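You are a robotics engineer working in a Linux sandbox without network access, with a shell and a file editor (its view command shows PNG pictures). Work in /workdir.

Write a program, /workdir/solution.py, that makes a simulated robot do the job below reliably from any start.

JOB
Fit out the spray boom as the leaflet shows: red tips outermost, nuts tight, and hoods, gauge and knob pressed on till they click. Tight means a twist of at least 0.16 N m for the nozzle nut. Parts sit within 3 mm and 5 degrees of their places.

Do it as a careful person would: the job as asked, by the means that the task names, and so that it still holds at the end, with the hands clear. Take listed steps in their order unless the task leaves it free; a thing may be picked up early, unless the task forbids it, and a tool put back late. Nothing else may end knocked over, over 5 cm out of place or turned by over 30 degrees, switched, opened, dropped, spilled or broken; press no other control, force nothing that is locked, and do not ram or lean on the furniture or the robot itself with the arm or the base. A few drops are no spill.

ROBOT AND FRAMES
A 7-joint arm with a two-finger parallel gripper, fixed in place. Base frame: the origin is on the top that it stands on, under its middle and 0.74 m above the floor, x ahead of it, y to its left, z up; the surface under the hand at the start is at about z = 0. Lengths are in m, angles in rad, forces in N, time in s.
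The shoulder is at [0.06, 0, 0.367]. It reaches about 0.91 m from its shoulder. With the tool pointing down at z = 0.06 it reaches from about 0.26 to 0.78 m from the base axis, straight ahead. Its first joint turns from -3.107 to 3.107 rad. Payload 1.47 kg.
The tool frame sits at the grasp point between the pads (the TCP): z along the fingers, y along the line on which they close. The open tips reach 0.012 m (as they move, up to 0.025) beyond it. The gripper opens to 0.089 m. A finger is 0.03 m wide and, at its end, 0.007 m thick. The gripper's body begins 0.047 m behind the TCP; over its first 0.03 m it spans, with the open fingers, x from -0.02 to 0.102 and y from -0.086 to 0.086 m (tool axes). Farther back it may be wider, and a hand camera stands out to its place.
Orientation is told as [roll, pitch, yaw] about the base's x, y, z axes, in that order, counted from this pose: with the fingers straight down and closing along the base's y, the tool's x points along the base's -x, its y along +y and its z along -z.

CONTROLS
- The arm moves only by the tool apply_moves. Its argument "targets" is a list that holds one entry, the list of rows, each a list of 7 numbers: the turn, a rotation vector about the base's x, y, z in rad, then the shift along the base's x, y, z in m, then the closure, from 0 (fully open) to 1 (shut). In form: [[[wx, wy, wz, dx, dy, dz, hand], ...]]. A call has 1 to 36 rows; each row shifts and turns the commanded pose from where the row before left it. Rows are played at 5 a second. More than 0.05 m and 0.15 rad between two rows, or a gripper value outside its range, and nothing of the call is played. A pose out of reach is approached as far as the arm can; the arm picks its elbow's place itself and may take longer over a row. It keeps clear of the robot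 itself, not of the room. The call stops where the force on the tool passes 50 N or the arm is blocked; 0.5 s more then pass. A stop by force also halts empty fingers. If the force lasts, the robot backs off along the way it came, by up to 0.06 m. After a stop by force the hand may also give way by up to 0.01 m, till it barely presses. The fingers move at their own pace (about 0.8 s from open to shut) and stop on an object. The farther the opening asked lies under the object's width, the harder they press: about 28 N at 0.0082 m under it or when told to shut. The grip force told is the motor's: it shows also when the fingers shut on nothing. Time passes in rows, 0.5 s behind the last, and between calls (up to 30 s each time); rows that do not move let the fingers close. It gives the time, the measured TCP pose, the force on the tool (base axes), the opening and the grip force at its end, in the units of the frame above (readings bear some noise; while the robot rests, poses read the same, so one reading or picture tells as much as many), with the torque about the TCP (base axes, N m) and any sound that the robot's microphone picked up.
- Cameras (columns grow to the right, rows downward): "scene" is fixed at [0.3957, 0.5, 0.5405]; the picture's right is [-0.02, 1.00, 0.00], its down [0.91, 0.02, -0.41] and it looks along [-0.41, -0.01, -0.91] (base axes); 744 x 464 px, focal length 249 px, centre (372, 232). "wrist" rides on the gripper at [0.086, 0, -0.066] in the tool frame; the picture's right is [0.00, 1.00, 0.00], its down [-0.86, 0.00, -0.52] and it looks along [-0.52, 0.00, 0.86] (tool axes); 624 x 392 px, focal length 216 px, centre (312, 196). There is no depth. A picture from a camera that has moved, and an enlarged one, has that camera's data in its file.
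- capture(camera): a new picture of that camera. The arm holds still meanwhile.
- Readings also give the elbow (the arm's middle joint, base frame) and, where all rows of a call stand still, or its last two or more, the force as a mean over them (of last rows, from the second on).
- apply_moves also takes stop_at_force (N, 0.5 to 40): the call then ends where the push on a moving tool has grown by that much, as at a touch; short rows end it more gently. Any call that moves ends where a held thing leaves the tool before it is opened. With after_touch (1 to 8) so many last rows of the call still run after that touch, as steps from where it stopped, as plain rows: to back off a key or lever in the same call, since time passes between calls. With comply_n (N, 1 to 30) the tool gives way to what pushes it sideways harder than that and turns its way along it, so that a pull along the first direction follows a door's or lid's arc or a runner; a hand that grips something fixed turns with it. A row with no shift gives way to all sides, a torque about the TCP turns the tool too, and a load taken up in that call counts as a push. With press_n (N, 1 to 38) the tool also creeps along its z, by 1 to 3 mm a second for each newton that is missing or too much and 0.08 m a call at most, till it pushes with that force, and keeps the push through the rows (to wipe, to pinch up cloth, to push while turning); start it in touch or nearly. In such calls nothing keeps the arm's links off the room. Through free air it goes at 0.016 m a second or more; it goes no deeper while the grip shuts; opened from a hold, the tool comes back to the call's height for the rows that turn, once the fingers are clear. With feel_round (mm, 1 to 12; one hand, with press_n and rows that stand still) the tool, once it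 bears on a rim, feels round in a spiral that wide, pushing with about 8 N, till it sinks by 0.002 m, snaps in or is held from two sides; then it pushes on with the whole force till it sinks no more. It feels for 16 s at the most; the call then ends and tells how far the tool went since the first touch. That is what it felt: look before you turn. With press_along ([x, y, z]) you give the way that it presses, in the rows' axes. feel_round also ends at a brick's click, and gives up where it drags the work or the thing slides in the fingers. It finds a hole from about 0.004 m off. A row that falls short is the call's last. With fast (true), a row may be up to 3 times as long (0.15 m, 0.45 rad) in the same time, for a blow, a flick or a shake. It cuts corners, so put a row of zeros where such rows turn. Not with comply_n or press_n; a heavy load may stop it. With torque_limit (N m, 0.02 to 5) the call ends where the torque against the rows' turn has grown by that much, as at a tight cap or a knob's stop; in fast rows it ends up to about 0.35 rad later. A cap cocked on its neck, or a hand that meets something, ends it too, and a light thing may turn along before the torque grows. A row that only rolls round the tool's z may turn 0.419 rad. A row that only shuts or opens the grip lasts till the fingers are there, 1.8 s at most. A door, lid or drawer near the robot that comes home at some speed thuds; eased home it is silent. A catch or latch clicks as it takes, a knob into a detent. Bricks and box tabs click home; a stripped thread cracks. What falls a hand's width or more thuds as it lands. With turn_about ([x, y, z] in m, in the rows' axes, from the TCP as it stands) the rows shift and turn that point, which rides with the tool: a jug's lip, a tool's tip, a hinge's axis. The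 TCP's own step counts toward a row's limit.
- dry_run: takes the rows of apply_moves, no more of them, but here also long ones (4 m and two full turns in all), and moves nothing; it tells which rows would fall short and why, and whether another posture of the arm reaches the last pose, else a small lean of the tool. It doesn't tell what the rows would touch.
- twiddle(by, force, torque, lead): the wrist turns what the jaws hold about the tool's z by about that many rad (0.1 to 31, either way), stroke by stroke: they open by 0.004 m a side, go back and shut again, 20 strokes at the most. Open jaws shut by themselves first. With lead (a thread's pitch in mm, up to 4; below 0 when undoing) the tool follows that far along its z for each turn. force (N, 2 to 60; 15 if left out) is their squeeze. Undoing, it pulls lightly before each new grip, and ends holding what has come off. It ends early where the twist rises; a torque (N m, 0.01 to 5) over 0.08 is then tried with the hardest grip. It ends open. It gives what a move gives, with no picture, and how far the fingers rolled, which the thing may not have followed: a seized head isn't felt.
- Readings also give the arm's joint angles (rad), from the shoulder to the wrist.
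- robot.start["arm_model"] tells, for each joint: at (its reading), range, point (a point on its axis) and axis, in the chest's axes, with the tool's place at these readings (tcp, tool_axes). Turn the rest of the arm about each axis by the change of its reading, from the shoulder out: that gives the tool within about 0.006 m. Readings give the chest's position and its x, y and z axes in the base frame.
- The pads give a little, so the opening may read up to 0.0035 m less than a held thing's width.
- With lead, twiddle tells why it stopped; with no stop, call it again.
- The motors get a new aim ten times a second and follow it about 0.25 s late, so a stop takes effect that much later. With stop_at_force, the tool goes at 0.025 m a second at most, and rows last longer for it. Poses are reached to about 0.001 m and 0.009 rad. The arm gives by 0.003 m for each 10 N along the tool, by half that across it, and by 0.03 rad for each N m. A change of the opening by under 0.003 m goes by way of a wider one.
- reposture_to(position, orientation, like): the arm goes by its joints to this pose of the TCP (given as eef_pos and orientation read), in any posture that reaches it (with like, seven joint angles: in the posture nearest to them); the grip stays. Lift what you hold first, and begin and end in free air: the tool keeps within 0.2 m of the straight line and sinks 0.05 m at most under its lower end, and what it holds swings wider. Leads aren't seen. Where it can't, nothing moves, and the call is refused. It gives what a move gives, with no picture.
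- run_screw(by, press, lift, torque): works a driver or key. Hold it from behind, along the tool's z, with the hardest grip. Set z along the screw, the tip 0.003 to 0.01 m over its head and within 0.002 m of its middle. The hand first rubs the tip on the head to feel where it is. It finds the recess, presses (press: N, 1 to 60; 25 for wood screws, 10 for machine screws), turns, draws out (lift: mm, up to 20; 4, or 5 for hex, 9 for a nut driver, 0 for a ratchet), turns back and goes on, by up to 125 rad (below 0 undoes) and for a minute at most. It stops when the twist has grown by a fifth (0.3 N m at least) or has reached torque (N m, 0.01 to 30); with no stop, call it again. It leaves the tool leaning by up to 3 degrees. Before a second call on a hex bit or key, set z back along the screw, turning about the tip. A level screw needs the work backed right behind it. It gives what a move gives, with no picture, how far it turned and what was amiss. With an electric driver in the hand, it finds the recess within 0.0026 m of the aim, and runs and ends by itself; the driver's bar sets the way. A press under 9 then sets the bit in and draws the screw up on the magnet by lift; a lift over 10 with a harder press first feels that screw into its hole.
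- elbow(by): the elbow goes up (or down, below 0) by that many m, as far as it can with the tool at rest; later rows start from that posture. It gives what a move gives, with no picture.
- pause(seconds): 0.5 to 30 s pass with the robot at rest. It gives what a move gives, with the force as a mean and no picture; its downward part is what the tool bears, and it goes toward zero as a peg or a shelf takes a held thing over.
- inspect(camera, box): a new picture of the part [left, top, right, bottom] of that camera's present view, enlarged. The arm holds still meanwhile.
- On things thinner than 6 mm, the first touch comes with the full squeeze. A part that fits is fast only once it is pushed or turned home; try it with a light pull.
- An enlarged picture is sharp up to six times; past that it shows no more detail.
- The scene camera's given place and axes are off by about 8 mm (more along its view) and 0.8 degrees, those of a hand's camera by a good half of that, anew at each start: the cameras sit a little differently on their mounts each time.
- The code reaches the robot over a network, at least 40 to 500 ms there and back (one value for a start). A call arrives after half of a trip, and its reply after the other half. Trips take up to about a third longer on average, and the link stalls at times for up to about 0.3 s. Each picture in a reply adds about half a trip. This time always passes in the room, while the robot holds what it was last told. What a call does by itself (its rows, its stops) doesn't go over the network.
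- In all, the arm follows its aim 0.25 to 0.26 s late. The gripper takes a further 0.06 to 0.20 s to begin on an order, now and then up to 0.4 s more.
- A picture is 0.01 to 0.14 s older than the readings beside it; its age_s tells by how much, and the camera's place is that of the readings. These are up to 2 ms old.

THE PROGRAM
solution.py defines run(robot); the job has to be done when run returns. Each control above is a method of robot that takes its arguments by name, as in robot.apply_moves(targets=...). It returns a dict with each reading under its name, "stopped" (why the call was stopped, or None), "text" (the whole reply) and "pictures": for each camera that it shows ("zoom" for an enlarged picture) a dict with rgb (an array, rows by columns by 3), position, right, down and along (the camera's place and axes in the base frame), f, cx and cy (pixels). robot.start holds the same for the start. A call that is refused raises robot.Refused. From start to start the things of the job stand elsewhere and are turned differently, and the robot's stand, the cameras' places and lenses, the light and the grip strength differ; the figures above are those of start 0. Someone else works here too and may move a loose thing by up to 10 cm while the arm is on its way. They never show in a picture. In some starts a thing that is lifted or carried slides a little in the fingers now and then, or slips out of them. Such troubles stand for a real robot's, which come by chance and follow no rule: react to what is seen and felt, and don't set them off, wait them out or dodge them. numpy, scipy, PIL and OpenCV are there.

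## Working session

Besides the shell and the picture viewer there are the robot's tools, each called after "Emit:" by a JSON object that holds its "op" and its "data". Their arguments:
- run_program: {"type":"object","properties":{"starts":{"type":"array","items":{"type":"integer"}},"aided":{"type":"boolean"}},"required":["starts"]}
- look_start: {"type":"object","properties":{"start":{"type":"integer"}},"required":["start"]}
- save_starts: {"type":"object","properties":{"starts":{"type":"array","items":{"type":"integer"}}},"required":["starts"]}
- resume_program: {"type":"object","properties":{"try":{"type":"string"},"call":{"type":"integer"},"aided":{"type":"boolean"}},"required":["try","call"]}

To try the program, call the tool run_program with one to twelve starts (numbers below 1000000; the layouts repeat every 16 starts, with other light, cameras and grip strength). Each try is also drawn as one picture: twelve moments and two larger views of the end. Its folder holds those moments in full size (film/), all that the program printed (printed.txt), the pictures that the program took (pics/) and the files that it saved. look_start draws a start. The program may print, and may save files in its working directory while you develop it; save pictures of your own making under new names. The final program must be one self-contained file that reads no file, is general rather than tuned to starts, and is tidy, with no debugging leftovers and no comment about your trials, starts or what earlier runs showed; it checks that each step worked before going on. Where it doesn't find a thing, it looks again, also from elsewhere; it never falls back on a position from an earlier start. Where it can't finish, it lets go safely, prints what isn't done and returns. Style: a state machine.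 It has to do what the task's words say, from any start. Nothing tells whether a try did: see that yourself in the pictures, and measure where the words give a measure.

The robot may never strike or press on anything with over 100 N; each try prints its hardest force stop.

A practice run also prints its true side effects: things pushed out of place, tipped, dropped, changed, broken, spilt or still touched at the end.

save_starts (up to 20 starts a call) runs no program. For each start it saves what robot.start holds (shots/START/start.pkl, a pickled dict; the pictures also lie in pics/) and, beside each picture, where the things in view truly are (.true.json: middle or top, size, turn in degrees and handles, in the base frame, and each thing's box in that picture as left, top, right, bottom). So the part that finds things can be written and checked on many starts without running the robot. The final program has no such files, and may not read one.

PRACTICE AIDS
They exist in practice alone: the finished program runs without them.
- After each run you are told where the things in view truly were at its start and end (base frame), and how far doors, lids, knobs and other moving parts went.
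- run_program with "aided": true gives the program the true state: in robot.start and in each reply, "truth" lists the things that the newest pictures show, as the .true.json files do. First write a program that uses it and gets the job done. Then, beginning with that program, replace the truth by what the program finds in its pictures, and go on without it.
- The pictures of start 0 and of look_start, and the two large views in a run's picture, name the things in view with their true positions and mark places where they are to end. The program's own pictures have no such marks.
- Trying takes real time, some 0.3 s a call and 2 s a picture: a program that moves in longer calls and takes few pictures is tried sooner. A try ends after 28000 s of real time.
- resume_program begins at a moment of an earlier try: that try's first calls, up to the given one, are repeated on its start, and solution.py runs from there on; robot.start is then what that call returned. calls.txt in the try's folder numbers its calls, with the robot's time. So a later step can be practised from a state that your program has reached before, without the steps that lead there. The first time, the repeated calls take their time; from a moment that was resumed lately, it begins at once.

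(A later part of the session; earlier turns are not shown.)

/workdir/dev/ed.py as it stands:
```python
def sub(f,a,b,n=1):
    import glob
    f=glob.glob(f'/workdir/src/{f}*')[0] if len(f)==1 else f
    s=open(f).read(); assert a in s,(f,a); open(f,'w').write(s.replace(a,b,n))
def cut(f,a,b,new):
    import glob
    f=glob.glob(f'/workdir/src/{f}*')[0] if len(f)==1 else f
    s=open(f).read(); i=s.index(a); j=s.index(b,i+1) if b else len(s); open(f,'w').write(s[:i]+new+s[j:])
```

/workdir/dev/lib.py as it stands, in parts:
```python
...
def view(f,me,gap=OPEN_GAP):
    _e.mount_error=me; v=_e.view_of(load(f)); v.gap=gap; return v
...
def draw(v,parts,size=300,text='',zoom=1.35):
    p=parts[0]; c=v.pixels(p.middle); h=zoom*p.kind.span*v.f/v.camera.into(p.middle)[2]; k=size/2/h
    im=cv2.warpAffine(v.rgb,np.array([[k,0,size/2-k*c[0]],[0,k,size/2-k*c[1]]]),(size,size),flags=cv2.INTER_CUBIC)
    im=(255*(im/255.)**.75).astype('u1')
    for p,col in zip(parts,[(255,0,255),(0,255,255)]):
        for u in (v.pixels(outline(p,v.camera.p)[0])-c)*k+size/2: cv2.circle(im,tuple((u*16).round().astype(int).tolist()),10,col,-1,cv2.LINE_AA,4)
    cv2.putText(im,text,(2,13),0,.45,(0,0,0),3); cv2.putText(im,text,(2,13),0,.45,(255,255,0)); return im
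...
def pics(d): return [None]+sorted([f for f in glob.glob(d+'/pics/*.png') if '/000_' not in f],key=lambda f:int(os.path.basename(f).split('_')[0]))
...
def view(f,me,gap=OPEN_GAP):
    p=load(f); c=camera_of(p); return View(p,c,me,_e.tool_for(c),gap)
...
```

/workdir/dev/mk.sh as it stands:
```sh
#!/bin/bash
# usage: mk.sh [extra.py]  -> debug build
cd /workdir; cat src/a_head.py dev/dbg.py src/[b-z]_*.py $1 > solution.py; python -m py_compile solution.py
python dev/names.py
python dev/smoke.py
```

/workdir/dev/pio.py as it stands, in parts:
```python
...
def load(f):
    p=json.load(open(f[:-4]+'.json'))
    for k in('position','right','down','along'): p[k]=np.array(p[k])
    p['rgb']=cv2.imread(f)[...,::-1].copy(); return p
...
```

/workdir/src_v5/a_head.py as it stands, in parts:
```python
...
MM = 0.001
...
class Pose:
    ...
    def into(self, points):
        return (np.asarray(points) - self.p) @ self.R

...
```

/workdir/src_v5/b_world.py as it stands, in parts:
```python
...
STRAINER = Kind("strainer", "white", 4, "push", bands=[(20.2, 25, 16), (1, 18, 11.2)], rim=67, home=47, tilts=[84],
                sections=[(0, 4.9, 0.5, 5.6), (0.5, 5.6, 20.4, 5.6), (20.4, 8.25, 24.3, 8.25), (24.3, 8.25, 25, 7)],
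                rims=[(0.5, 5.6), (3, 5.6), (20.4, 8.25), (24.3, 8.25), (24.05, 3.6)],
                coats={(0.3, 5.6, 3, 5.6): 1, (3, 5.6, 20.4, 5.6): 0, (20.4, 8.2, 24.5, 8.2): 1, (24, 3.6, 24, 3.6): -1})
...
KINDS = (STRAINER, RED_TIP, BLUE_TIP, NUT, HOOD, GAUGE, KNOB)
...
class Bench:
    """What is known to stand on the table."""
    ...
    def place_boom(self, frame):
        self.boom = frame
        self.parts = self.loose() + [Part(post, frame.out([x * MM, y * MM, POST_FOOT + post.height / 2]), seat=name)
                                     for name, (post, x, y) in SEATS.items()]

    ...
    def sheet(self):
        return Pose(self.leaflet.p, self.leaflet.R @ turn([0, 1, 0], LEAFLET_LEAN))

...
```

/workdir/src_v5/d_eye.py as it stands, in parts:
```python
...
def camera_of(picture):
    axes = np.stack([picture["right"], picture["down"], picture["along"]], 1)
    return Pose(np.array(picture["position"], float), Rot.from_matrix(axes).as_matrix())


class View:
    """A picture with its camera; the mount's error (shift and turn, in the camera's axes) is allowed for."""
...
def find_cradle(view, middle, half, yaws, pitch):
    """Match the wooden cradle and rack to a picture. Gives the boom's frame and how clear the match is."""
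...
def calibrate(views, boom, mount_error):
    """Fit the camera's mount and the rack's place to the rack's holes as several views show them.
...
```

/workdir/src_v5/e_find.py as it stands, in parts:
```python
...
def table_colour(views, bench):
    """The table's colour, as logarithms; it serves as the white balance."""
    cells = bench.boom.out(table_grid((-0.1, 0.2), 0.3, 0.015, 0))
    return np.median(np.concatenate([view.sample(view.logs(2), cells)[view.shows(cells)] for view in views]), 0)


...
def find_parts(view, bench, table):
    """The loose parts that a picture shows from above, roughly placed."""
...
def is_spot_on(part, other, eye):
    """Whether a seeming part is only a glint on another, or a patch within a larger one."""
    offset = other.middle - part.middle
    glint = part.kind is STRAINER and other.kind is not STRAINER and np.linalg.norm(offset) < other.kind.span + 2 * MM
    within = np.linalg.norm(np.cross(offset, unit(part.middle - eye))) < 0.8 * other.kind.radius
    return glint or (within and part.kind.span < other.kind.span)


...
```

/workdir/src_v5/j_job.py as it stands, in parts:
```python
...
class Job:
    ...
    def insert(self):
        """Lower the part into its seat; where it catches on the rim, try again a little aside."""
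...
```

```bash
cd /workdir && cat src/j_job.py
```

```text
# ---------------------------------------------------------------- the job

NOZZLE_SEATS = [f"nozzle {n}" for n in (1, 2, 3, 4)]
LEAFLET = {STRAINER: NOZZLE_SEATS, RED_TIP: NOZZLE_SEATS[::3], BLUE_TIP: NOZZLE_SEATS[1:3], NUT: NOZZLE_SEATS,
           HOOD: NOZZLE_SEATS, GAUGE: ["tee"], KNOB: ["tap"]}
STEPS = [(kind, seat) for kind, seats in LEAFLET.items() for seat in seats]
ATTEMPTS_PER_STEP = 14
SQUEEZE = 0.008         # how far under a part's width the fingers are asked to close
LIGHT_TOUCH, FIRM_TOUCH, SNAP_FORCE = 4, 8, 25
NUT_TORQUE, NUT_PITCH = 0.25, 2
NUDGES = [0.55 * MM * np.sqrt(n) * level(2.4 * n) for n in range(16)]   # a widening spiral


class Job:
    """The state machine: each state is a method that gives the next one."""

    def __init__(self, robot):
        self.scene = robot.start["pictures"]["scene"]
        self.bench = Bench()
        self.arm = Arm(robot)
        self.eye = Eye(robot, self.arm)
        self.pilot = Pilot(self.arm, self.eye, self.bench, Kinematics(robot.start))
        self.scout = Scout(self.eye, self.pilot, self.bench)
        self.planner = Planner(self.pilot)
        self.troubles = (Unable, robot.Refused)
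        self.done = set()
        self.attempts = 0       # since the last step was done
        self.searches = self.inspections = 0
        self.kind = self.part = self.goal = self.hold = self.stance = None
        self.last_seen = None   # where a part went missing

    def run(self):
        state = self.locate
        while state:
            DEBUG("==", state.__name__)
            try:
                state = state()
            except self.troubles as trouble:
                DEBUG("TROUBLE", repr(trouble), self.arm.pose.p, self.arm.gap)
                print(f"{state.__name__}: {trouble}")
                self.attempts += 1
                state = None if state == self.finish else self.recover
            if state and self.attempts > 2 * ATTEMPTS_PER_STEP:
                state = self.finish
        missing = [f"{kind.name} on {seat}" for kind, seat in STEPS if (kind, seat) not in self.done]
        print("Not done: " + ", ".join(missing) if missing else "The boom is fitted out.")

    def open_seats(self, kind):
        return [seat for seat in LEAFLET[kind] if (kind, seat) not in self.done]

    def seated(self, kind, seat, foot):
        return Part(kind, self.bench.seat(seat, foot + kind.height / 2), seat=seat)

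    def hover(self, stance):
        """Go to above a stance, and make sure that the way down is in reach."""
        self.stance, pose = stance, stance.pose.shifted(sum(stance.way))
        self.pilot.travel(self.pilot.route_to(pose, stance.joints, self.hold.part if self.arm.holding else None))
        if not self.arm.can_follow(stance.pose):
            raise Unable("the place is out of reach")

    def descend(self, short=0.0):
        """Go gently down to the stance, or to so much above it; tells whether something was touched on the way."""
        pose, way = self.stance.pose, self.stance.way
        poses = [pose.shifted(shift) for shift in (*way[:-1], short * UP)]
        return any(self.arm.line(pose, step=0.004, touch=LIGHT_TOUCH) for pose in poses)

    def rise(self):
        for shift in self.stance.way if self.stance else [HOVER * UP]:
            self.arm.line(self.arm.aim.shifted(shift), step=0.01)

    # ---- getting to know the bench

    def locate(self):
        """Find the boom, and calibrate the hand camera on the rack beside it."""
        self.arm.line(self.arm.aim.shifted(max(0, 0.34 - self.arm.aim.p[2]) * UP), step=0.03)
        if not self.scout.find_boom(self.scene):
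            raise Unable("the boom is not to be seen")
        for place, along, roll in (((-0.115, 0.1), 0.1, 2.4), ((-0.03, 0.16), 0.08, 0.8),
                                   ((-0.115, 0.05), 0.12, -0.8), ((-0.1, 0.14), 0.06, -2.4)):
            self.scout.views += self.scout.look_from([*place, 0.24], [-0.115, along, 0], roll)
        if self.scout.calibrate() < 3:
            raise Unable("the rack is not to be seen")
        self.scout.table = table_colour(self.scout.views, self.bench)
        return self.survey

    def survey(self):
        """Find the leaflet and the loose parts, and measure the seats."""
        bench, scout = self.bench, self.scout
        views = scout.look_from([0.06, 0.15, 0.36], [0.1, 0.15, 0]) + scout.look_from([0.06, -0.1, 0.36], [0.1, -0.15, 0])
        bench.leaflet = find_leaflet(views, bench) if views else None
        scout.views += views
        self.last_seen = bench.boom.out([-0.1, 0, 0])
        scout.search(self.last_seen, lambda covered: covered > 0.25 and all(len(bench.loose(k)) >= k.count for k in KINDS),
                     seen_already=list(scout.views))
        scout.calibrate()
        scout.measure_seats(SEATS)
        DEBUG_KEEP("map", bench, self.eye.mount_error, scout.table)
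        return self.choose

    # ---- getting a part

    def choose(self):
        """Take the leaflet's next step."""
        DEBUG_STATE(self)
        self.kind = next((kind for kind in LEAFLET if self.open_seats(kind)), None)
        self.attempts += 1
        self.hold, self.stance, self.arm.sounds = None, None, ""
        if self.attempts > ATTEMPTS_PER_STEP:
            return self.finish
        if self.kind is None:
            return self.inspect
        DEBUG("STEP", self.kind.name, self.open_seats(self.kind), self.attempts)
        for seat in self.open_seats(self.kind):
            self.part = self.bench.stack(seat)[-1]
            if self.part.kind is self.kind:
                return self.examine_seat
        return self.examine if self.all_there() else self.search

    def all_there(self):
        return len(self.bench.loose(self.kind)) >= len(self.open_seats(self.kind))

    def search(self):
        """Look for a missing part, from another height each time."""
        self.searches += 1
        self.scout.search(self.last_seen, lambda _: self.all_there(), (0.21, 0.28)[self.searches % 2])
        if not self.bench.loose(self.kind):
            self.attempts += 4
        return self.examine

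    def examine(self):
        """Measure the step's parts, take the most awkward one while most seats are open, and measure its neighbours."""
        def measure_all(parts):
            for part in parts:
                if not part.measured and part in self.bench.parts and not self.scout.study(part):
                    self.forget(part)

        self.scout.measure_seats(self.open_seats(self.kind))
        measure_all(self.bench.loose(self.kind))
        self.part = part = min((part for part in self.bench.loose(self.kind) if part.measured), default=None,
                               key=lambda part: 2 * part.failures - part.tilt)
        if part:
            measure_all([other for other in self.bench.loose()
                         if np.linalg.norm(other.middle - part.middle) < other.kind.span + part.kind.span + 0.025])
        return self.plan if part in self.bench.parts and part.measured else self.choose

    def forget(self, part):
        DEBUG_PRINT("forget", part.kind.name, part.middle.round(3))
        self.last_seen = part.middle
        if part in self.bench.parts:
            self.bench.parts.remove(part)

    def plans(self, part):
        """The part's way to a seat; else a way to open table that leads on; else one for what is in the way; else any."""
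        planner, kind = self.planner, part.kind
        seats = sorted((self.seated(kind, seat, max(kind.home, kind.rim - 0.012)) for seat in self.open_seats(kind)),
                       key=lambda goal: np.linalg.norm(goal.middle - part.middle))
        yield from planner.plans(part, seats)
        rests = list(planner.resting_places(part))
        aside = list(planner.plans(part, rests))
        yield from (plan for plan in aside if planner.leads_on(plan, seats))
        for other in planner.in_the_way(part, seats if aside else seats + rests[::4]):
            if other.measured or self.scout.study(other):
                yield from planner.plans(other, planner.resting_places(other))
        yield from aside
        yield from planner.plans(part, [rest for rest in rests if rest.tilt < 0.01], rough=True)

    def plan(self):
        plan = next(self.plans(self.part), None)
        if plan is None:
            self.part.failures, self.part.measured = self.part.failures + 1, False
            raise Unable("no way to grip the part")
        self.part, self.goal, self.hold, self.stance = plan.part, plan.goal, plan.hold, plan.pick
        DEBUG_PLAN(self)
        return self.approach

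    def approach(self):
        """Go to above the part, and see that it and the things round it are still where they were."""
        part, stance, planned = self.part, self.stance, self.part.middle
        self.arm.grip(stance.opening)
        self.hover(stance)
        part.measured = self.scout.confirm(part, RESTING)
        self.scout.take_stock(self.eye.look())
        stance.pose = stance.pose.shifted(part.middle - planned)
        if not part.measured or self.planner.spare_room(stance.pose, stance.opening, [part]) < -0.15:
            DEBUG_PRINT("changed", part.kind.name, part.measured)
            return self.choose
        return self.pick

    def pick(self):
        """Close the fingers on the part and lift it."""
        arm, part, stance, hold = self.arm, self.part, self.stance, self.hold
        if self.descend() and np.linalg.norm(arm.pose.p - stance.pose.p) > 2 * MM:
            raise Unable("something is under the fingers")
        arm.settle(stance.pose, 0.7 * MM)
        DEBUG("pick miss", (arm.pose.p - stance.pose.p) * 1000)
        arm.grip(hold.width - hold.slack - SQUEEZE)
        DEBUG("gap", arm.gap, hold.width, (arm.pose.p - stance.pose.p) * 1000)
        if not -0.0035 - hold.slack < arm.gap - hold.width < 0.0015:
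            raise Unable("the part is not between the fingers")
        hold.part = Part(part.kind, arm.pose.into(part.middle) * [1, 0, 1], hold.part.axis)
        self.bench.parts.remove(part)
        arm.holding = hold.width - hold.slack
        self.rise()
        return self.carry

    # ---- fitting it

    def carry(self):
        """Take the part to above its goal."""
        stance = self.planner.stance(self.goal, self.hold.squared())
        if stance is None:
            raise Unable("no room for the hand")
        self.hover(stance)
        return self.align if self.goal.seat else self.set_down

    def align(self):
        """See whether the part has slid in the fingers, and bring it in line with its seat."""
        tool, axes = self.arm.pose, self.stance.pose.R
        held = self.hold.part.out_of(tool)
        fit, score = fit_in_hand(DEBUG_edges := self.scout.edges_of(held), held)
        DEBUG_HELD(self, held)
        DEBUG_KEEP("held", fit, [DEBUG_edges], score, held)
        DEBUG("in hand", (fit.at(0) - held.at(0)) @ tool.R * 1000, score, DEBUG_TRUTH(fit))
        if score > FAINT_FIT:
            self.hold.part = self.hold.part.shifted((fit.at(0) - held.at(0)) @ tool.R * [1, 0, 1])
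        self.stance.pose = Pose(self.goal.middle - axes @ self.hold.squared().part.middle, axes)
        return self.insert

    def insert(self):
        """Lower the part into its seat; where it catches on the rim, try again a little aside."""
        arm, kind, foot, depth = self.arm, self.kind, self.hold.part.at(0), self.goal.at(0)[2]

        def lower(pose, height, step, force):
            """Take the part's foot toward a height; gives the height that it gets to."""
            arm.line(pose.shifted((height - pose.out(foot)[2]) * UP), step=step, touch=force)
            DEBUG("foot", height, arm.pose.out(foot)[2], (arm.pose.p - self.stance.pose.p)[:2] * 1000, arm.reply["force"])
            return arm.pose.out(foot)[2]

        along_pads = across(self.stance.pose.R[:, 1])[0]
        lower(self.stance.pose, max(thing.top for thing in self.bench.stack(self.goal.seat)) + 0.007, 0.004, LIGHT_TOUCH)
        for nudge in NUDGES:
            pose = self.stance.pose.shifted(nudge + 0.5 * (nudge @ along_pads) * along_pads)
            lower(pose, kind.rim + 0.003, 0.002, kind.touch)
            if lower(pose, kind.rim - 0.0035, 0.0006, kind.touch) > kind.rim - 0.0014:
                continue
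            beyond, force = (0.008, SNAP_FORCE) if kind.fitting == "snap" else (0.002, LIGHT_TOUCH)
            if lower(pose, depth - beyond, 0.001, force) < (kind.rim + depth) / 2 or kind.fitting == "screw":
                DEBUG_NUDGE(kind, nudge)
                if kind.fitting != "snap" or "snap" in arm.sounds or arm.is_hemmed_in():
                    return self.release
                break
        self.bench.stack(self.goal.seat)[0].measured = False
        raise Unable("the part does not go in")

    def set_down(self):
        self.descend(short=0.008)
        self.arm.line(self.stance.pose.shifted(-0.006 * UP), step=0.0008, touch=2)
        return self.release

    def release(self):
        part = self.part
        part.become(self.hold.part.out_of(self.arm.pose), measured=False)
        part.seat = self.goal.seat
        self.bench.parts.append(part)
        self.hold = None
        self.arm.let_go(self.stance.opening)
        self.rise()
        return self.check if part.seat else self.choose

    def sits_square(self):
        offset = self.part.at(0) - self.bench.seat(self.part.seat, self.kind.rim)
        DEBUG("judge", offset * 1000, np.degrees(self.part.tilt))
        return np.linalg.norm(offset[:2]) < 0.004 and offset[2] < 0.002 and self.part.tilt < 0.17

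    def check(self):
        """A quick look whether the part has stayed on its seat."""
        part, kind = self.part, self.kind
        part.become(self.seated(kind, part.seat, kind.home))
        there = self.scout.confirm(part, SEATED, np.arange(0, kind.rim - kind.home + 0.002, MM), GOOD_FIT)
        return self.fasten if there and self.sits_square() else self.examine_seat

    def examine_seat(self):
        """A close look at the seat. A part that is only perched on it counts as loose again."""
        if not self.scout.study_on_seat(self.part):
            self.forget(self.part)
        elif self.sits_square():
            return self.fasten
        DEBUG_PRINT("not seated", self.kind.name)
        self.part.seat = None
        return self.choose

    def fasten(self):
        part, kind = self.part, self.kind
        part.become(self.seated(kind, part.seat, np.clip(part.at(0)[2], kind.home, kind.rim - 0.002)))
        return self.tighten if kind.fitting == "screw" else self.accept if "snap" in self.arm.sounds else self.press

    def stand_over(self, height, gap):
        """Go to above the seated part, to bring the finger ends to this height on it. The hand leans only if it must."""
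        for lean in np.radians([0, 2, -2, 4, -4, 7, -7]):
            axis = slanted(lean)
            held = Part(self.kind, finger_reach(gap) * UP + (self.kind.height / 2 - height) * axis, axis)
            if stance := self.planner.stance(self.part, Hold(held, gap)):
                self.hover(stance)
                return stance
        raise Unable("no room for the hand")

    def tighten(self):
        arm = self.arm
        stance = self.stand_over(0.006, self.kind.bands[0, 2])
        arm.grip(stance.opening)
        if self.descend():
            raise Unable("something is under the fingers")
        arm.settle(stance.pose, 0.6 * MM)
        tight = any(arm.screw(26, NUT_TORQUE, NUT_PITCH) for _ in range(3))
        self.rise()
        if not tight:
            raise Unable("the nut does not get tight")
        return self.press

    def press(self):
        """Press the part home with the finger ends, and feel how high it then stands."""
        arm, kind = self.arm, self.kind
        gap = 0.002 if kind.fitting == "push" else kind.bands[0, 2] - 0.0095
        pose = self.stand_over(kind.height + 0.012, gap).pose
        arm.grip(gap)
        home = kind.home + kind.height + finger_reach(gap)
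        if not self.descend():
            arm.line(pose.shifted((home - 0.011 - pose.p[2]) * UP), step=0.0015,
                     touch=SNAP_FORCE if kind.fitting == "snap" else FIRM_TOUCH)
        proud = arm.pose.p[2] - home
        DEBUG("proud", proud * 1000, arm.reply["force"])
        self.rise()
        if abs(proud) > 0.0022:
            raise Unable("the part is not at its height")
        return self.accept

    def accept(self):
        self.part.become(self.seated(self.kind, self.part.seat, self.kind.home))
        self.done.add((self.kind, self.part.seat))
        self.attempts = 0
        return self.choose

    # ---- trouble, and the end

    def recover(self):
        """Get clear after trouble. A part that is still held is put on open table."""
        arm = self.arm
        if self.stance:
            self.planner.failed.append(self.stance.pose)
        if not arm.holding and self.hold:
            if self.part in self.bench.parts:
                self.part.failures, self.part.measured = self.part.failures + 1, False
            else:
                self.last_seen = arm.pose.p
                if self.goal.seat and np.linalg.norm((arm.pose.p - self.goal.middle)[:2]) < 0.04:
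                    self.bench.parts.append(self.goal)
            arm.let_go(max(arm.gap, self.hold.width + 0.006))
            self.hold = None
        if arm.pose.p[2] < 0.17:
            self.rise()
        if not arm.holding:
            return self.choose if self.last_seen is not None else self.locate
        self.hold.askew = 0
        rests = self.planner.resting_places(self.hold.part.out_of(arm.pose))
        self.goal = next((rest for rest in rests if self.planner.stance(rest, self.hold)), self.goal)
        return self.carry

    def inspect(self):
        """A last look at every seat."""
        for seat in SEATS:
            top = self.bench.stack(seat)[-1]
            if self.pilot.watch(top, 0.21, (0.5, 0.3)) and not self.scout.confirm(top, SEATED):
                self.done.discard((top.kind, seat))
        self.inspections += 1
        return self.finish if len(self.done) == len(STEPS) or self.inspections > 2 else self.choose

    def finish(self):
        """Put down what may still be held, and take the hand away."""
        arm = self.arm
        if arm.holding:
            arm.line(arm.aim.shifted(-arm.aim.p[2] * UP), step=0.004, touch=LIGHT_TOUCH)
            arm.let_go(arm.holding + 0.01)
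        arm.line(arm.aim.shifted(max(0, 0.22 - arm.aim.p[2]) * UP))
        return None


def run(robot):
    robot = DEBUG_ROBOT(robot)
    Job(robot).run()
```

```bash
cd /workdir && export OMP_NUM_THREADS=1 OPENBLAS_NUM_THREADS=1; cat > dev/t53.py <<'E'
from lib import *
import lib
def setup(d):
    P=pics(d); W=[f for f in P[1:] if 'wrist' in f]
    sc=load(d+'/pics/000_scene.png')
    g,_=find_cradle(View(sc,camera_of(sc)),(0.1,0),0.6,np.radians(np.arange(0,360,5)),0.008)
    V=[view(f,np.zeros(6)) for f in W[:5]]
    fr,_=find_cradle(V[0],g.p,0.07,g.yaw+np.radians(np.arange(-6,7)),0.003)
    me,fr,ag=calibrate(V,fr,np.zeros(6))
    B=Bench(); B.place_boom(fr)
    return B,me,table_colour(V,B),W
if __name__=='__main__':
    d=sys.argv[1]
    B,me,T,W=setup(d)
    spot=lib.is_spot_on
    for f in W[:8]+[w for w in W if '447_' in w]:
        v=view(f,me)
        lib.is_spot_on=spot; a=find_parts(v,B,T)
        lib.is_spot_on=lambda *a:False; b=find_parts(v,B,T)
        print(os.path.basename(f),[sum(p.kind is k for p in a) for k in KINDS],[sum(p.kind is k for p in b) for k in KINDS],[(p.kind.name,o.kind.name,B.boom.into(p.middle).round(3)) for p in b for o in b if spot(p,o,v.camera.p)])
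E
cd /workdir; python dev/t53.py runs/029_start1008
```

```text
  # calibrate [ -4.71  -1.56   6.5    2.74  -0.67   8.33 330.52 279.29   0.11] [(9, 0.06), (5, 0.12), (8, 0.04), (7, 0.06), (8, 0.03)]
005_wrist.png [2, 2, 0, 0, 1, 1, 1] [3, 2, 1, 0, 1, 1, 1] [('strainer', 'blue tip', array([-0.054,  0.18 ,  0.012])), ('blue tip', 'strainer', array([-0.052,  0.181,  0.01 ]))]
009_wrist.png [2, 1, 0, 0, 2, 0, 0] [3, 1, 1, 0, 2, 0, 0] [('strainer', 'blue tip', array([-0.054,  0.181,  0.012])), ('blue tip', 'strainer', array([-0.053,  0.182,  0.01 ]))]
013_wrist.png [2, 2, 0, 0, 1, 0, 0] [3, 2, 1, 0, 1, 0, 0] [('strainer', 'blue tip', array([-0.053,  0.182,  0.012])), ('blue tip', 'strainer', array([-0.052,  0.183,  0.01 ]))]
020_wrist.png [2, 2, 0, 0, 1, 0, 0] [3, 2, 1, 0, 1, 0, 0] [('strainer', 'blue tip', array([-0.055,  0.179,  0.012])), ('blue tip', 'strainer', array([-0.053,  0.181,  0.01 ]))]
027_wrist.png [2, 1, 0, 0, 0, 0, 0] [3, 1, 1, 0, 0, 0, 0] [('strainer', 'blue tip', array([-0.055,  0.181,  0.012])), ('blue tip', 'strainer', array([-0.054,  0.182,  0.01 ]))]
031_wrist.png [2, 1, 1, 0, 2, 1, 0] [2, 1, 1, 0, 2, 1, 0] []
034_wrist.png [2, 2, 0, 1, 2, 1, 1] [3, 2, 1, 1, 2, 1, 1] [('strainer', 'blue tip', array([-0.052,  0.178,  0.012])), ('blue tip', 'strainer', array([-0.052,  0.181,  0.01 ]))]
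038_wrist.png [0, 1, 0, 0, 0, 1, 0] [0, 1, 0, 0, 0, 1, 0] []
447_wrist.png [0, 0, 0, 0, 0, 0, 0] [1, 0, 1, 0, 0, 0, 0] [('strainer', 'blue tip', array([ 0.002, -0.275,  0.012])), ('blue tip', 'strainer', array([ 0.002, -0.274,  0.01 ]))]
```

```bash
cd /workdir && export OMP_NUM_THREADS=1 OPENBLAS_NUM_THREADS=1; python - <<'E'
import sys; sys.path.insert(0,'dev')
from ed import *
sub('e','''    glint = part.kind is STRAINER and other.kind is not STRAINER and np.linalg.norm(offset) < other.kind.span + 2 * MM
''','''    glint = part.kind is STRAINER and np.linalg.norm(offset) < other.kind.span + 2 * MM
''')
sub('e','''    return glint or (within and part.kind.span < other.kind.span)''','''    return other.kind is not STRAINER and (glint or (within and part.kind.span < other.kind.span))''')
E
cat > dev/t54.py <<'E'
from t53 import *
from collections import Counter
lib.DEBUG=lambda *a:None
spot=lib.is_spot_on; lib.is_spot_on=lambda *a:False
tiles=[]
for d in sorted(glob.glob(sys.argv[1])):
    B,me,T,W=setup(d); C=Counter()
    for f in W[:40]:
        v=view(f,me); b=find_parts(v,B,T)
        for p in b:
            for o in b:
                if spot(p,o,v.camera.p):
                    C[p.kind.name,o.kind.name]+=1
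                    if C[p.kind.name,o.kind.name]<2: tiles.append(draw(v,[p,o],160,f"{d[-3:]} {p.kind.name[:5]}/{o.kind.name[:5]}",3.5))
    print(d[-4:],dict(C),flush=True)
sheet(tiles[:48],8)
E
time python dev/t54.py 'runs/029_*'
```

```text
1000 {('strainer', 'blue tip'): 18}
1001 {('strainer', 'blue tip'): 8, ('strainer', 'gauge'): 1}
1002 {('strainer', 'blue tip'): 22, ('strainer', 'gauge'): 3}
1003 {('strainer', 'hood'): 1, ('strainer', 'blue tip'): 13}
1004 {('strainer', 'blue tip'): 33}
1005 {('strainer', 'blue tip'): 25}
1006 {('strainer', 'blue tip'): 22}
1007 {('strainer', 'blue tip'): 11}
1008 {('strainer', 'blue tip'): 18}
1009 {('strainer', 'blue tip'): 17}
1010 {('strainer', 'blue tip'): 21, ('strainer', 'hood'): 1}
1011 {('strainer', 'blue tip'): 14}
real	2m35.599s
user	2m24.834s
sys	0m2.638s
```

```bash
cd /workdir && cat src/c_arm.py src/g_move.py; head -5 runs/029_start1010/calls.txt; wc -l runs/029_start*/calls.txt
```

```text
# ---------------------------------------------------------------- hand and arm

OPEN_GAP = 0.0888
ROW_DIGITS = 4      # the robot rounds each row to so many decimals
FLIPPED = 2.3       # the fifth joint's angle when the wrist is flipped over
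PAD_HALF_WIDTH = 0.015
HAND_BODY = boxes((-22, 22, -52, 52, -78, -47), (-28, 28, -52, 52, -90, -78), (-38, 38, -55, 52, -180, -90),
                  (-58, -30, -20, 20, -118, -77), (72, 109, -19, 19, -93, -56), (38, 80, -8, 8, -125, -85))


class Unable(Exception):
    """A step cannot be done the way it was tried."""


def finger_reach(gap):
    """How far the finger ends stand beyond the TCP; they swing on 55 mm links."""
    return np.sqrt(0.055 ** 2 - (gap / 2 - 0.009) ** 2) - 0.030


def finger_boxes(gap):
    """Both fingers in the tool frame: two ends, two middles, then the knuckles."""
    y, z = gap / 2 / MM, finger_reach(gap) / MM
    outline = [(15.5, 0, 7, 0, 15), (16, 0, 13, 15, 37), (19, 2, 23, 37, 72), (13, 23, 37, 50, 72), (7, 20, 47, 60, 90)]
    return boxes(*[(-x, x, side * (y + y0), side * (y + y1), z - z0, z - z1)
                   for x, y0, y1, z0, z1 in outline for side in (-1, 1)])


class Kinematics:
    """Forward and inverse kinematics from the model that the robot reports."""

    def __init__(self, start):
        model = start["arm_model"]
        chest = np.array(start["chest position"])
        self.at = np.array(model["at"])
        self.low, self.high = np.array(model["range"]).T
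        self.points = np.array(model["point"]) + chest
        self.axes = unit(np.array(model["axis"]))
        self.tcp = np.array(model["tcp"]) + chest
        self.tool = tool_axes(start["orientation"])

    def forward(self, q):
        """Tool positions, tool axes, joint points and joint axes for rows of joint angles."""
        turned, shift = np.tile(np.eye(3), (len(q), 1, 1)), np.zeros((len(q), 3))
        points, axes = [], []
        for j in range(7):
            points.append(turned @ self.points[j] + shift)
            axes.append(turned @ self.axes[j])
            turned = turned @ Rot.from_rotvec(np.outer(q[:, j] - self.at[j], self.axes[j])).as_matrix()
            shift = points[-1] - turned @ self.points[j]
        return turned @ self.tcp + shift, turned @ self.tool, np.stack(points, 1), np.stack(axes, 1)

    def solve(self, poses, seeds):
        """Joint angles for tool poses, near the seeds, and which of the poses they reach."""
        p, R = np.array([pose.p for pose in poses]), np.array([pose.R for pose in poses])
        q = seeds + np.zeros((len(poses), 7))
        flipped = abs(q[:, 4:5]) > 2
        for step in range(24):
            tcp, tool, points, axes = self.forward(q)
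            miss = np.hstack([p - tcp, 0.3 * Rot.from_matrix(R @ tool.transpose(0, 2, 1)).as_rotvec()])
            Jt = np.concatenate([np.cross(axes, tcp[:, None] - points), 0.3 * axes], 2)
            J = Jt.transpose(0, 2, 1)
            easing = np.where(flipped, (np.sign(q) * FLIPPED - q) * [0, 0, 0, 0, 1.5, 0, 0], -q * [0, 0, 0.5, 0, 0.1, 0, 0])
            easing[:, 6] = 3 * (np.clip(wrap(q[:, 6]), -2.75, 2.75) - wrap(q[:, 6]))
            easing *= step < 16
            rest = miss[..., None] - J @ easing[..., None]
            change = easing + (Jt @ np.linalg.solve(J @ Jt + 1e-4 * np.eye(6), rest))[..., 0]
            q += change / np.maximum(1, abs(change).max(1, keepdims=True) / 0.4)
        return q, np.linalg.norm(miss, axis=1) < 0.001

    def within_limits(self, q):
        margin = np.array([0.4, 0.1, 0.1, 0.06, 0.1, 0.1, 0.15])
        stretched, elbow_at_mast = q[:, 3] < 0.62, (q[:, 0] < -0.9) & (q[:, 1] < -0.57)
        return ((q > self.low + margin) & (q < self.high - margin)).all(1) & ~stretched & ~elbow_at_mast

    def postures(self, poses):
        """Pairs of a pose and elbow-up joint angles for it. Near the base the wrist may also be flipped over."""
        seeded = []
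        for pose in poses:
            wrist = pose.p - 0.247 * pose.R[:, 2] - self.points[0]
            bearing, out = np.arctan2(wrist[1], wrist[0]), np.hypot(*wrist[:2])
            yaw = np.arctan2(pose.R[1, 0] + pose.R[0, 1], pose.R[0, 0] - pose.R[1, 1])
            shoulder, elbow = (np.interp(out, [0.15, 0.35, 0.75], angles) for angles in ([0, 0.1, 1.2], [2.9, 2.6, 1]))
            seeded.append((pose, [bearing, shoulder, 0, elbow, 0, np.pi - shoulder - elbow, bearing - yaw]))
            for side in (-1, 1) if out < 0.28 else ():
                seeded.append((pose, [bearing - 1.4 * side, 0.5, 1.7 * side, 2.7, FLIPPED * side, -0.6,
                                      bearing - yaw + FLIPPED * side]))
        if not seeded:
            return []
        poses, seeds = zip(*seeded)
        q, reached = self.solve(poses, np.array(seeds))
        q[:, 6] = wrap(q[:, 6])
        return list(compress(zip(poses, q), reached & self.within_limits(q)))

    def onward(self, poses, joints):
        """Joint angles for poses that are come to from the given joint angles, and which of them can be used."""
        q, reached = self.solve(poses, joints)
        return q, reached & self.within_limits(q)

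    def links(self, q):
        """Points along the middle of the hand, of wrist and forearm, and of shoulder and upper arm."""
        tcp, tool, points, axes = (value[0] for value in self.forward(q[None]))
        hand = Pose(tcp, tool).out([(0, 0, -0.02), (0, 0, -0.08), (0, 0, -0.14), (0.065, 0, -0.08)])
        forearm = np.vstack([tcp - np.outer([0.2, 0.25], tool[:, 2]),
                             points[4] - np.outer([0, 0.06, 0.12, 0.2, 0.3], axes[4])])
        upper_arm = np.vstack([points[1] - np.outer([0.06], UP), np.linspace(points[1], points[3], 6)])
        return hand, forearm, upper_arm


class Arm:
    """The robot's controls, with the commanded pose, the grip and the sounds kept track of."""

    def __init__(self, robot):
        self.robot = robot
        self.holding = None     # width of the thing in the fingers
        self.sounds = ""
        self.note(robot.start)
        self.aim = self.pose
        self.asked_gap = self.gap

    def note(self, reply):
        self.reply = reply
        self.pose = Pose(np.array(reply["eef_pos"], float), tool_axes(reply["orientation"]))
        self.joints = np.array(reply["joint angles"], float)
        self.gap = reply["finger_gap"]
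        self.sounds += str(reply.get("heard", ""))

    def check_hold(self):
        if self.holding and self.gap < max(self.holding - 0.0045, self.asked_gap + 0.001):
            self.holding = None
            self.aim = self.pose
            raise Unable("the part has slipped out of the fingers")

    def play(self, rows, **options):
        closure = float(np.clip(1 - self.asked_gap / OPEN_GAP, 0, 1))
        self.note(self.robot.apply_moves(targets=[[[*map(float, row), closure] for row in rows]], **options))

    def line(self, goal, step=0.015, touch=None):
        """Move straight to a pose. With touch (N), stop at such a push and tell whether there was one."""
        start, shift = self.aim, (goal.p - self.aim.p).round(ROW_DIGITS)
        spin = Rot.from_matrix(goal.R @ start.R.T).as_rotvec().round(ROW_DIGITS)
        count = int(np.clip(np.ceil(max(np.linalg.norm(shift) / step, np.linalg.norm(spin) / 0.1)), 1, 34))
        rows = list(np.diff(np.linspace(0, np.r_[spin, shift], count + 1).round(ROW_DIGITS), axis=0))
        if touch:
            self.play(rows, stop_at_force=touch)
        else:
            self.play(rows + [np.zeros(6)] * int(np.linalg.norm(shift) > 0.004))
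        stopped = bool(self.reply["stopped"])
        share = (self.pose.p - start.p) @ shift / (shift @ shift + 1e-12) if stopped else 1
        self.aim = Pose(start.p + share * shift, Rot.from_rotvec(share * spin).as_matrix() @ start.R)
        self.check_hold()
        if stopped and "left the tool" in self.reply["stopped"] and not self.holding:
            self.aim = self.pose
            return self.line(goal, step, touch)
        if (stopped and not touch) or np.linalg.norm(self.pose.p - self.aim.p) > 0.012:
            self.aim = self.pose
            raise Unable(f"the arm did not get there ({self.reply['stopped']})")
        return stopped

    def settle(self, goal, within, tries=6):
        """Ask for a pose again till it is met closely: each order is followed with a small error of its own."""
        for _ in range(tries):
            miss = goal.p - self.pose.p
            if np.linalg.norm(miss) < within:
                return
            self.line(goal.shifted(0.5 * (miss + self.aim.p - goal.p)))
        if np.linalg.norm(goal.p - self.pose.p) > 3 * within:
            raise Unable("something holds the hand off")

    def is_hemmed_in(self):
        """Whether what is held meets something on both sides."""
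        middle = self.aim
        touches = [self.line(middle.shifted(side * middle.R[:, 1]), step=0.001, touch=2) for side in (0.005, -0.005)]
        self.line(middle)
        return all(touches)

    def grip(self, gap):
        self.asked_gap = float(np.clip(gap, 0, OPEN_GAP))
        self.play([np.zeros(6)] * 2)

    def let_go(self, gap):
        self.holding = None
        self.grip(gap)

    def swing(self, goal, joints):
        """Go to a pose by the joints; tells whether the robot took the order."""
        try:
            self.note(self.robot.reposture_to(position=goal.p.tolist(), orientation=orientation_of(goal.R),
                                              like=joints.tolist()))
        except self.robot.Refused as DEBUG_why:
            DEBUG("refused", self.joints, joints, DEBUG_why)
            return False
        DEBUG_SWING(joints, self.joints)
        arrived = not self.reply["stopped"] and np.linalg.norm(self.pose.p - goal.p) < 0.008
        self.aim = goal if arrived else self.pose
        self.check_hold()
        if not arrived:
            raise Unable(f"the arm was stopped on its way ({self.reply['stopped']})")
        return True

    def can_follow(self, *goals):
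        """Whether straight moves through these poses are in reach from here."""
        rows, last = [], self.aim
        for goal in goals:
            rows.append([*Rot.from_matrix(goal.R @ last.R.T).as_rotvec().tolist(), *(goal.p - last.p).tolist(),
                         float(1 - self.asked_gap / OPEN_GAP)])
            last = goal
        return "would fall short" not in self.robot.dry_run(targets=[rows])["text"]

    def screw(self, angle, torque, pitch):
        """Turn what is between the fingers; tells whether the torque was reached."""
        self.holding = None
        self.note(self.robot.twiddle(by=angle, torque=torque, lead=pitch))
        self.aim, self.asked_gap = self.pose, self.gap
        DEBUG("screw", self.reply["fingers rolled"], self.pose.p)
        return "torque asked" in (self.reply["stopped"] or "")


# ---------------------------------------------------------------- planning the arm's way

LINK_RADIUS = 0.05
AWKWARDNESS = np.array([0, 0, 0.6, 0, 0.4, 0, 0.1])     # for each joint, of one rad out of its middle
EASY_POSTURE = (-0.4, 0, 2.1, 0, 1, 0)                  # from the second joint on
BODY_SKIN = np.vstack([box_skin(box, 0.035) for box in HAND_BODY])


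def hand_points(gap, load=None):
    return np.vstack([BODY_SKIN, *map(box_corners, finger_boxes(gap)), *([load.skin()[::2]] if load else [])])


class Pilot:
    """Takes the hand from place to place, clear of what stands on the bench."""

    def __init__(self, arm, eye, bench, kinematics):
        self.arm, self.eye, self.bench, self.kinematics = arm, eye, bench, kinematics

    def room(self, points, without=()):
        """The least distance of these points from the table and the things on it."""
        return min(self.bench.distance(points, without).min(), points[:, 2].min())

    def arm_room(self, joints, without=()):
        """The least distance of the arm from the bench, and of the hand from the upper arm."""
        hand, forearm, upper_arm = self.kinematics.links(joints)
        from_itself = np.linalg.norm(np.vstack([hand, forearm[:2]])[:, None] - upper_arm, axis=2).min() - 0.07
        from_bench = self.bench.distance(np.vstack([forearm, upper_arm[3:]]), without, 0.1).min()
        return min(from_bench, forearm[:, 2].min(), from_itself) - LINK_RADIUS

    def way_is_clear(self, start, end, hand):
        """Whether the arm and these points of the hand keep their room between two sets of joint angles."""
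        postures = np.linspace(start, end, 3 + int(abs(end - start) @ [14, 14, 8, 10, 5, 5, 2]))
        tcps, tools, _, _ = self.kinematics.forward(postures)

        def room(n):
            return min(self.room(Pose(tcps[n], tools[n]).out(hand)), self.arm_room(postures[n]))

        first, last = room(0), room(-1)
        needed = min(0.022, 0.7 * first, 0.7 * last, first - MM)
        return last > needed and all(room(n) > needed for n in range(1, len(postures) - 1))

    def swing(self, goal, joints, start):
        """Go to a pose by the joints, in pieces so straight that the robot has no cause to choose a way of its own.

        A piece that is refused is halved, and in the end gone straight.
        """
        halfway, turns = self.stop_at((start + joints) / 2), abs(joints - start)
        bulge = halfway[0].p - (self.stop_at(start)[0].p + goal.p) / 2
        if turns[:6].max() < 1.2 and np.linalg.norm(bulge * [1, 1, 3]) < 0.09 and self.arm.swing(goal, joints):
            return
        if turns.max() < 0.3:
            self.arm.line(goal, step=0.03)
        else:
            self.swing(*halfway, start)
            self.swing(goal, joints, halfway[1])

    def stop_at(self, joints):
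        (tcp,), (tool,), _, _ = self.kinematics.forward(joints[None])
        return Pose(tcp, tool), joints

    def hub(self, pose):
        """A high and easy pose with its joints, on the same side of the shoulder as the given one."""
        x, y, _ = pose.p - self.kinematics.points[0]
        return self.stop_at(np.r_[np.clip(np.arctan2(y, x), -2.3, 2.3), EASY_POSTURE])

    def above(self, pose, joints):
        """Higher poses with their joints: where a flipped wrist can turn back, straight above, and in easy reach."""
        foot = self.kinematics.points[0] * [1, 1, 0]
        offset = pose.p * [1, 1, 0] - foot
        upright = Rot.align_vectors([-UP], [pose.R[:, 2]])[0].as_matrix() @ pose.R
        poses = [pose.shifted(shift) for shift in (0.04 * UP, 0.1 * UP, 0.02 * unit(offset) - 0.06 * pose.R[:, 2])]
        for height, nearest, farthest in ((0.18, 0.22, 0.7), (0.25, 0.3, 0.6), (0.32, 0.36, 0.42), (0.45, 0.45, 0.52)):
            place = foot + np.clip(np.linalg.norm(offset), nearest, farthest) * unit(offset) + max(height, pose.p[2]) * UP
            poses.append(Pose(place, pose.R if height < 0.3 else upright))
        postures, usable = self.kinematics.onward(poses, joints)
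        raised = [self.stop_at(q * [1, 0, 1, 1, 1, 1, 1]) for q in postures[usable][-2:] if abs(q[4]) > 2]
        return [*raised, *compress(zip(poses, postures), usable), self.hub(pose)]

    def route(self, start, end, hand):
        """The shortest clear chain of poses with their joints from one to another, by way of higher ones."""
        if self.way_is_clear(start[1], end[1], hand):
            return [end]
        stops = [start, end, *self.above(*start), *self.above(*end)]
        postures = np.array([joints for _, joints in stops])
        apart = abs(postures[:, None] - postures).max(2) + 0.3
        frontier, reached = [(apart[0, n] + apart[n, 1], apart[0, n], [0, n]) for n in range(2, len(stops))], {0}
        frontier.sort()
        while frontier:
            _, length, chain = heappop(frontier)
            before, last = chain[-2:]
            if last not in reached and self.way_is_clear(postures[before], postures[last], hand):
                if last == 1:
                    return [stops[n] for n in chain[1:]]
                reached.add(last)
                for n in range(len(stops)):
                    heappush(frontier, (length + apart[last, n] + apart[n, 1] * (n != 1), length + apart[last, n], [*chain, n]))
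        return []

    def can_leave(self, pose, joints, gap):
        """Whether there is a clear way from a pose up into free air."""
        return any(self.route((pose, joints), high, hand_points(gap)) for high in self.above(pose, joints)[-2:])

    def route_to(self, goal, joints, load=None):
        return self.route((self.arm.pose, self.arm.joints), (goal, joints), hand_points(self.arm.gap, load))

    def travel(self, route):
        if not route:
            raise Unable("no clear way for the arm")
        for stop in route:
            self.swing(*stop, self.arm.joints)
        self.arm.line(route[-1][0])

    def point_camera(self, place, target, roll=None):
        """Bring the camera to a place, looking at the target; roll is the last joint's preferred angle."""
        along = unit(target - place)
        axes = np.stack([*across(along), along], 1)
        poses = [self.eye.tool_for(Pose(place, axes @ turn(UP, spin) @ turn([1, 0, 0], nod)))
                 for spin in np.radians(np.arange(0, 360, 20)) for nod in (0, -0.3)]

        def cost(option):
            joints = option[1]
            if roll is None:
                return abs(joints) @ AWKWARDNESS + 0.4 * abs(joints - self.arm.joints).max() + 0.4 * abs(joints[6])
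            return abs(joints) @ AWKWARDNESS + 3 * abs(joints[6] - roll)

        hand = hand_points(self.arm.gap)
        usable = ((pose, joints) for pose, joints in sorted(self.kinematics.postures(poses), key=cost)
                  if min(self.room(pose.out(hand)), self.arm_room(joints)) > 0.025)
        for pose, joints in islice(usable, 2):
            if route := self.route_to(pose, joints):
                self.travel(route)
                return True
        return False

    def watch(self, part, distance, slants, unlike=()):
        """Bring the camera to where it sees a part well, from another side than the given places."""
        skin = part.skin()[::3] + 2 * MM * UP
        camera = self.arm.pose.out(self.eye.mount.p)
        options = []
        for rank, slant in enumerate(slants):
            for bearing in np.radians(np.arange(0, 360, 30 if slant else 360)):
                way = np.cos(slant) * UP + np.sin(slant) * level(bearing)
                place = part.middle + distance * way
                hidden = self.bench.hides(place, skin, [part]).mean()
                if hidden < 0.9 and all(angle_between(way, unit(other - part.middle)) > 0.5 for other in unlike):
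                    options.append((rank + 8 * hidden + np.linalg.norm(place - camera), place))
        return any(self.point_camera(place, part.middle) for _, place in sorted(options, key=lambda option: option[0]))
1 1.3 s apply_moves
2 5.3 s reposture_to
3 7.6 s reposture_to
4 9.7 s reposture_to
5 10.7 s apply_moves
   829 runs/029_start1000/calls.txt
   840 runs/029_start1001/calls.txt
  1300 runs/029_start1002/calls.txt
   650 runs/029_start1003/calls.txt
   814 runs/029_start1004/calls.txt
   871 runs/029_start1005/calls.txt
  1528 runs/029_start1006/calls.txt
   769 runs/029_start1007/calls.txt
   543 runs/029_start1008/calls.txt
  1654 runs/029_start1009/calls.txt
   768 runs/029_start1010/calls.txt
  1139 runs/029_start1011/calls.txt
 11705 total
```

```bash
cd /workdir && export OMP_NUM_THREADS=1 OPENBLAS_NUM_THREADS=1; dev/mk.sh; rm -rf src_v6; cp -r src src_v6; df -h /workdir | tail -1
```

```text
smoke ok
/dev/vda        252G  5.0G   77G   7% /
```

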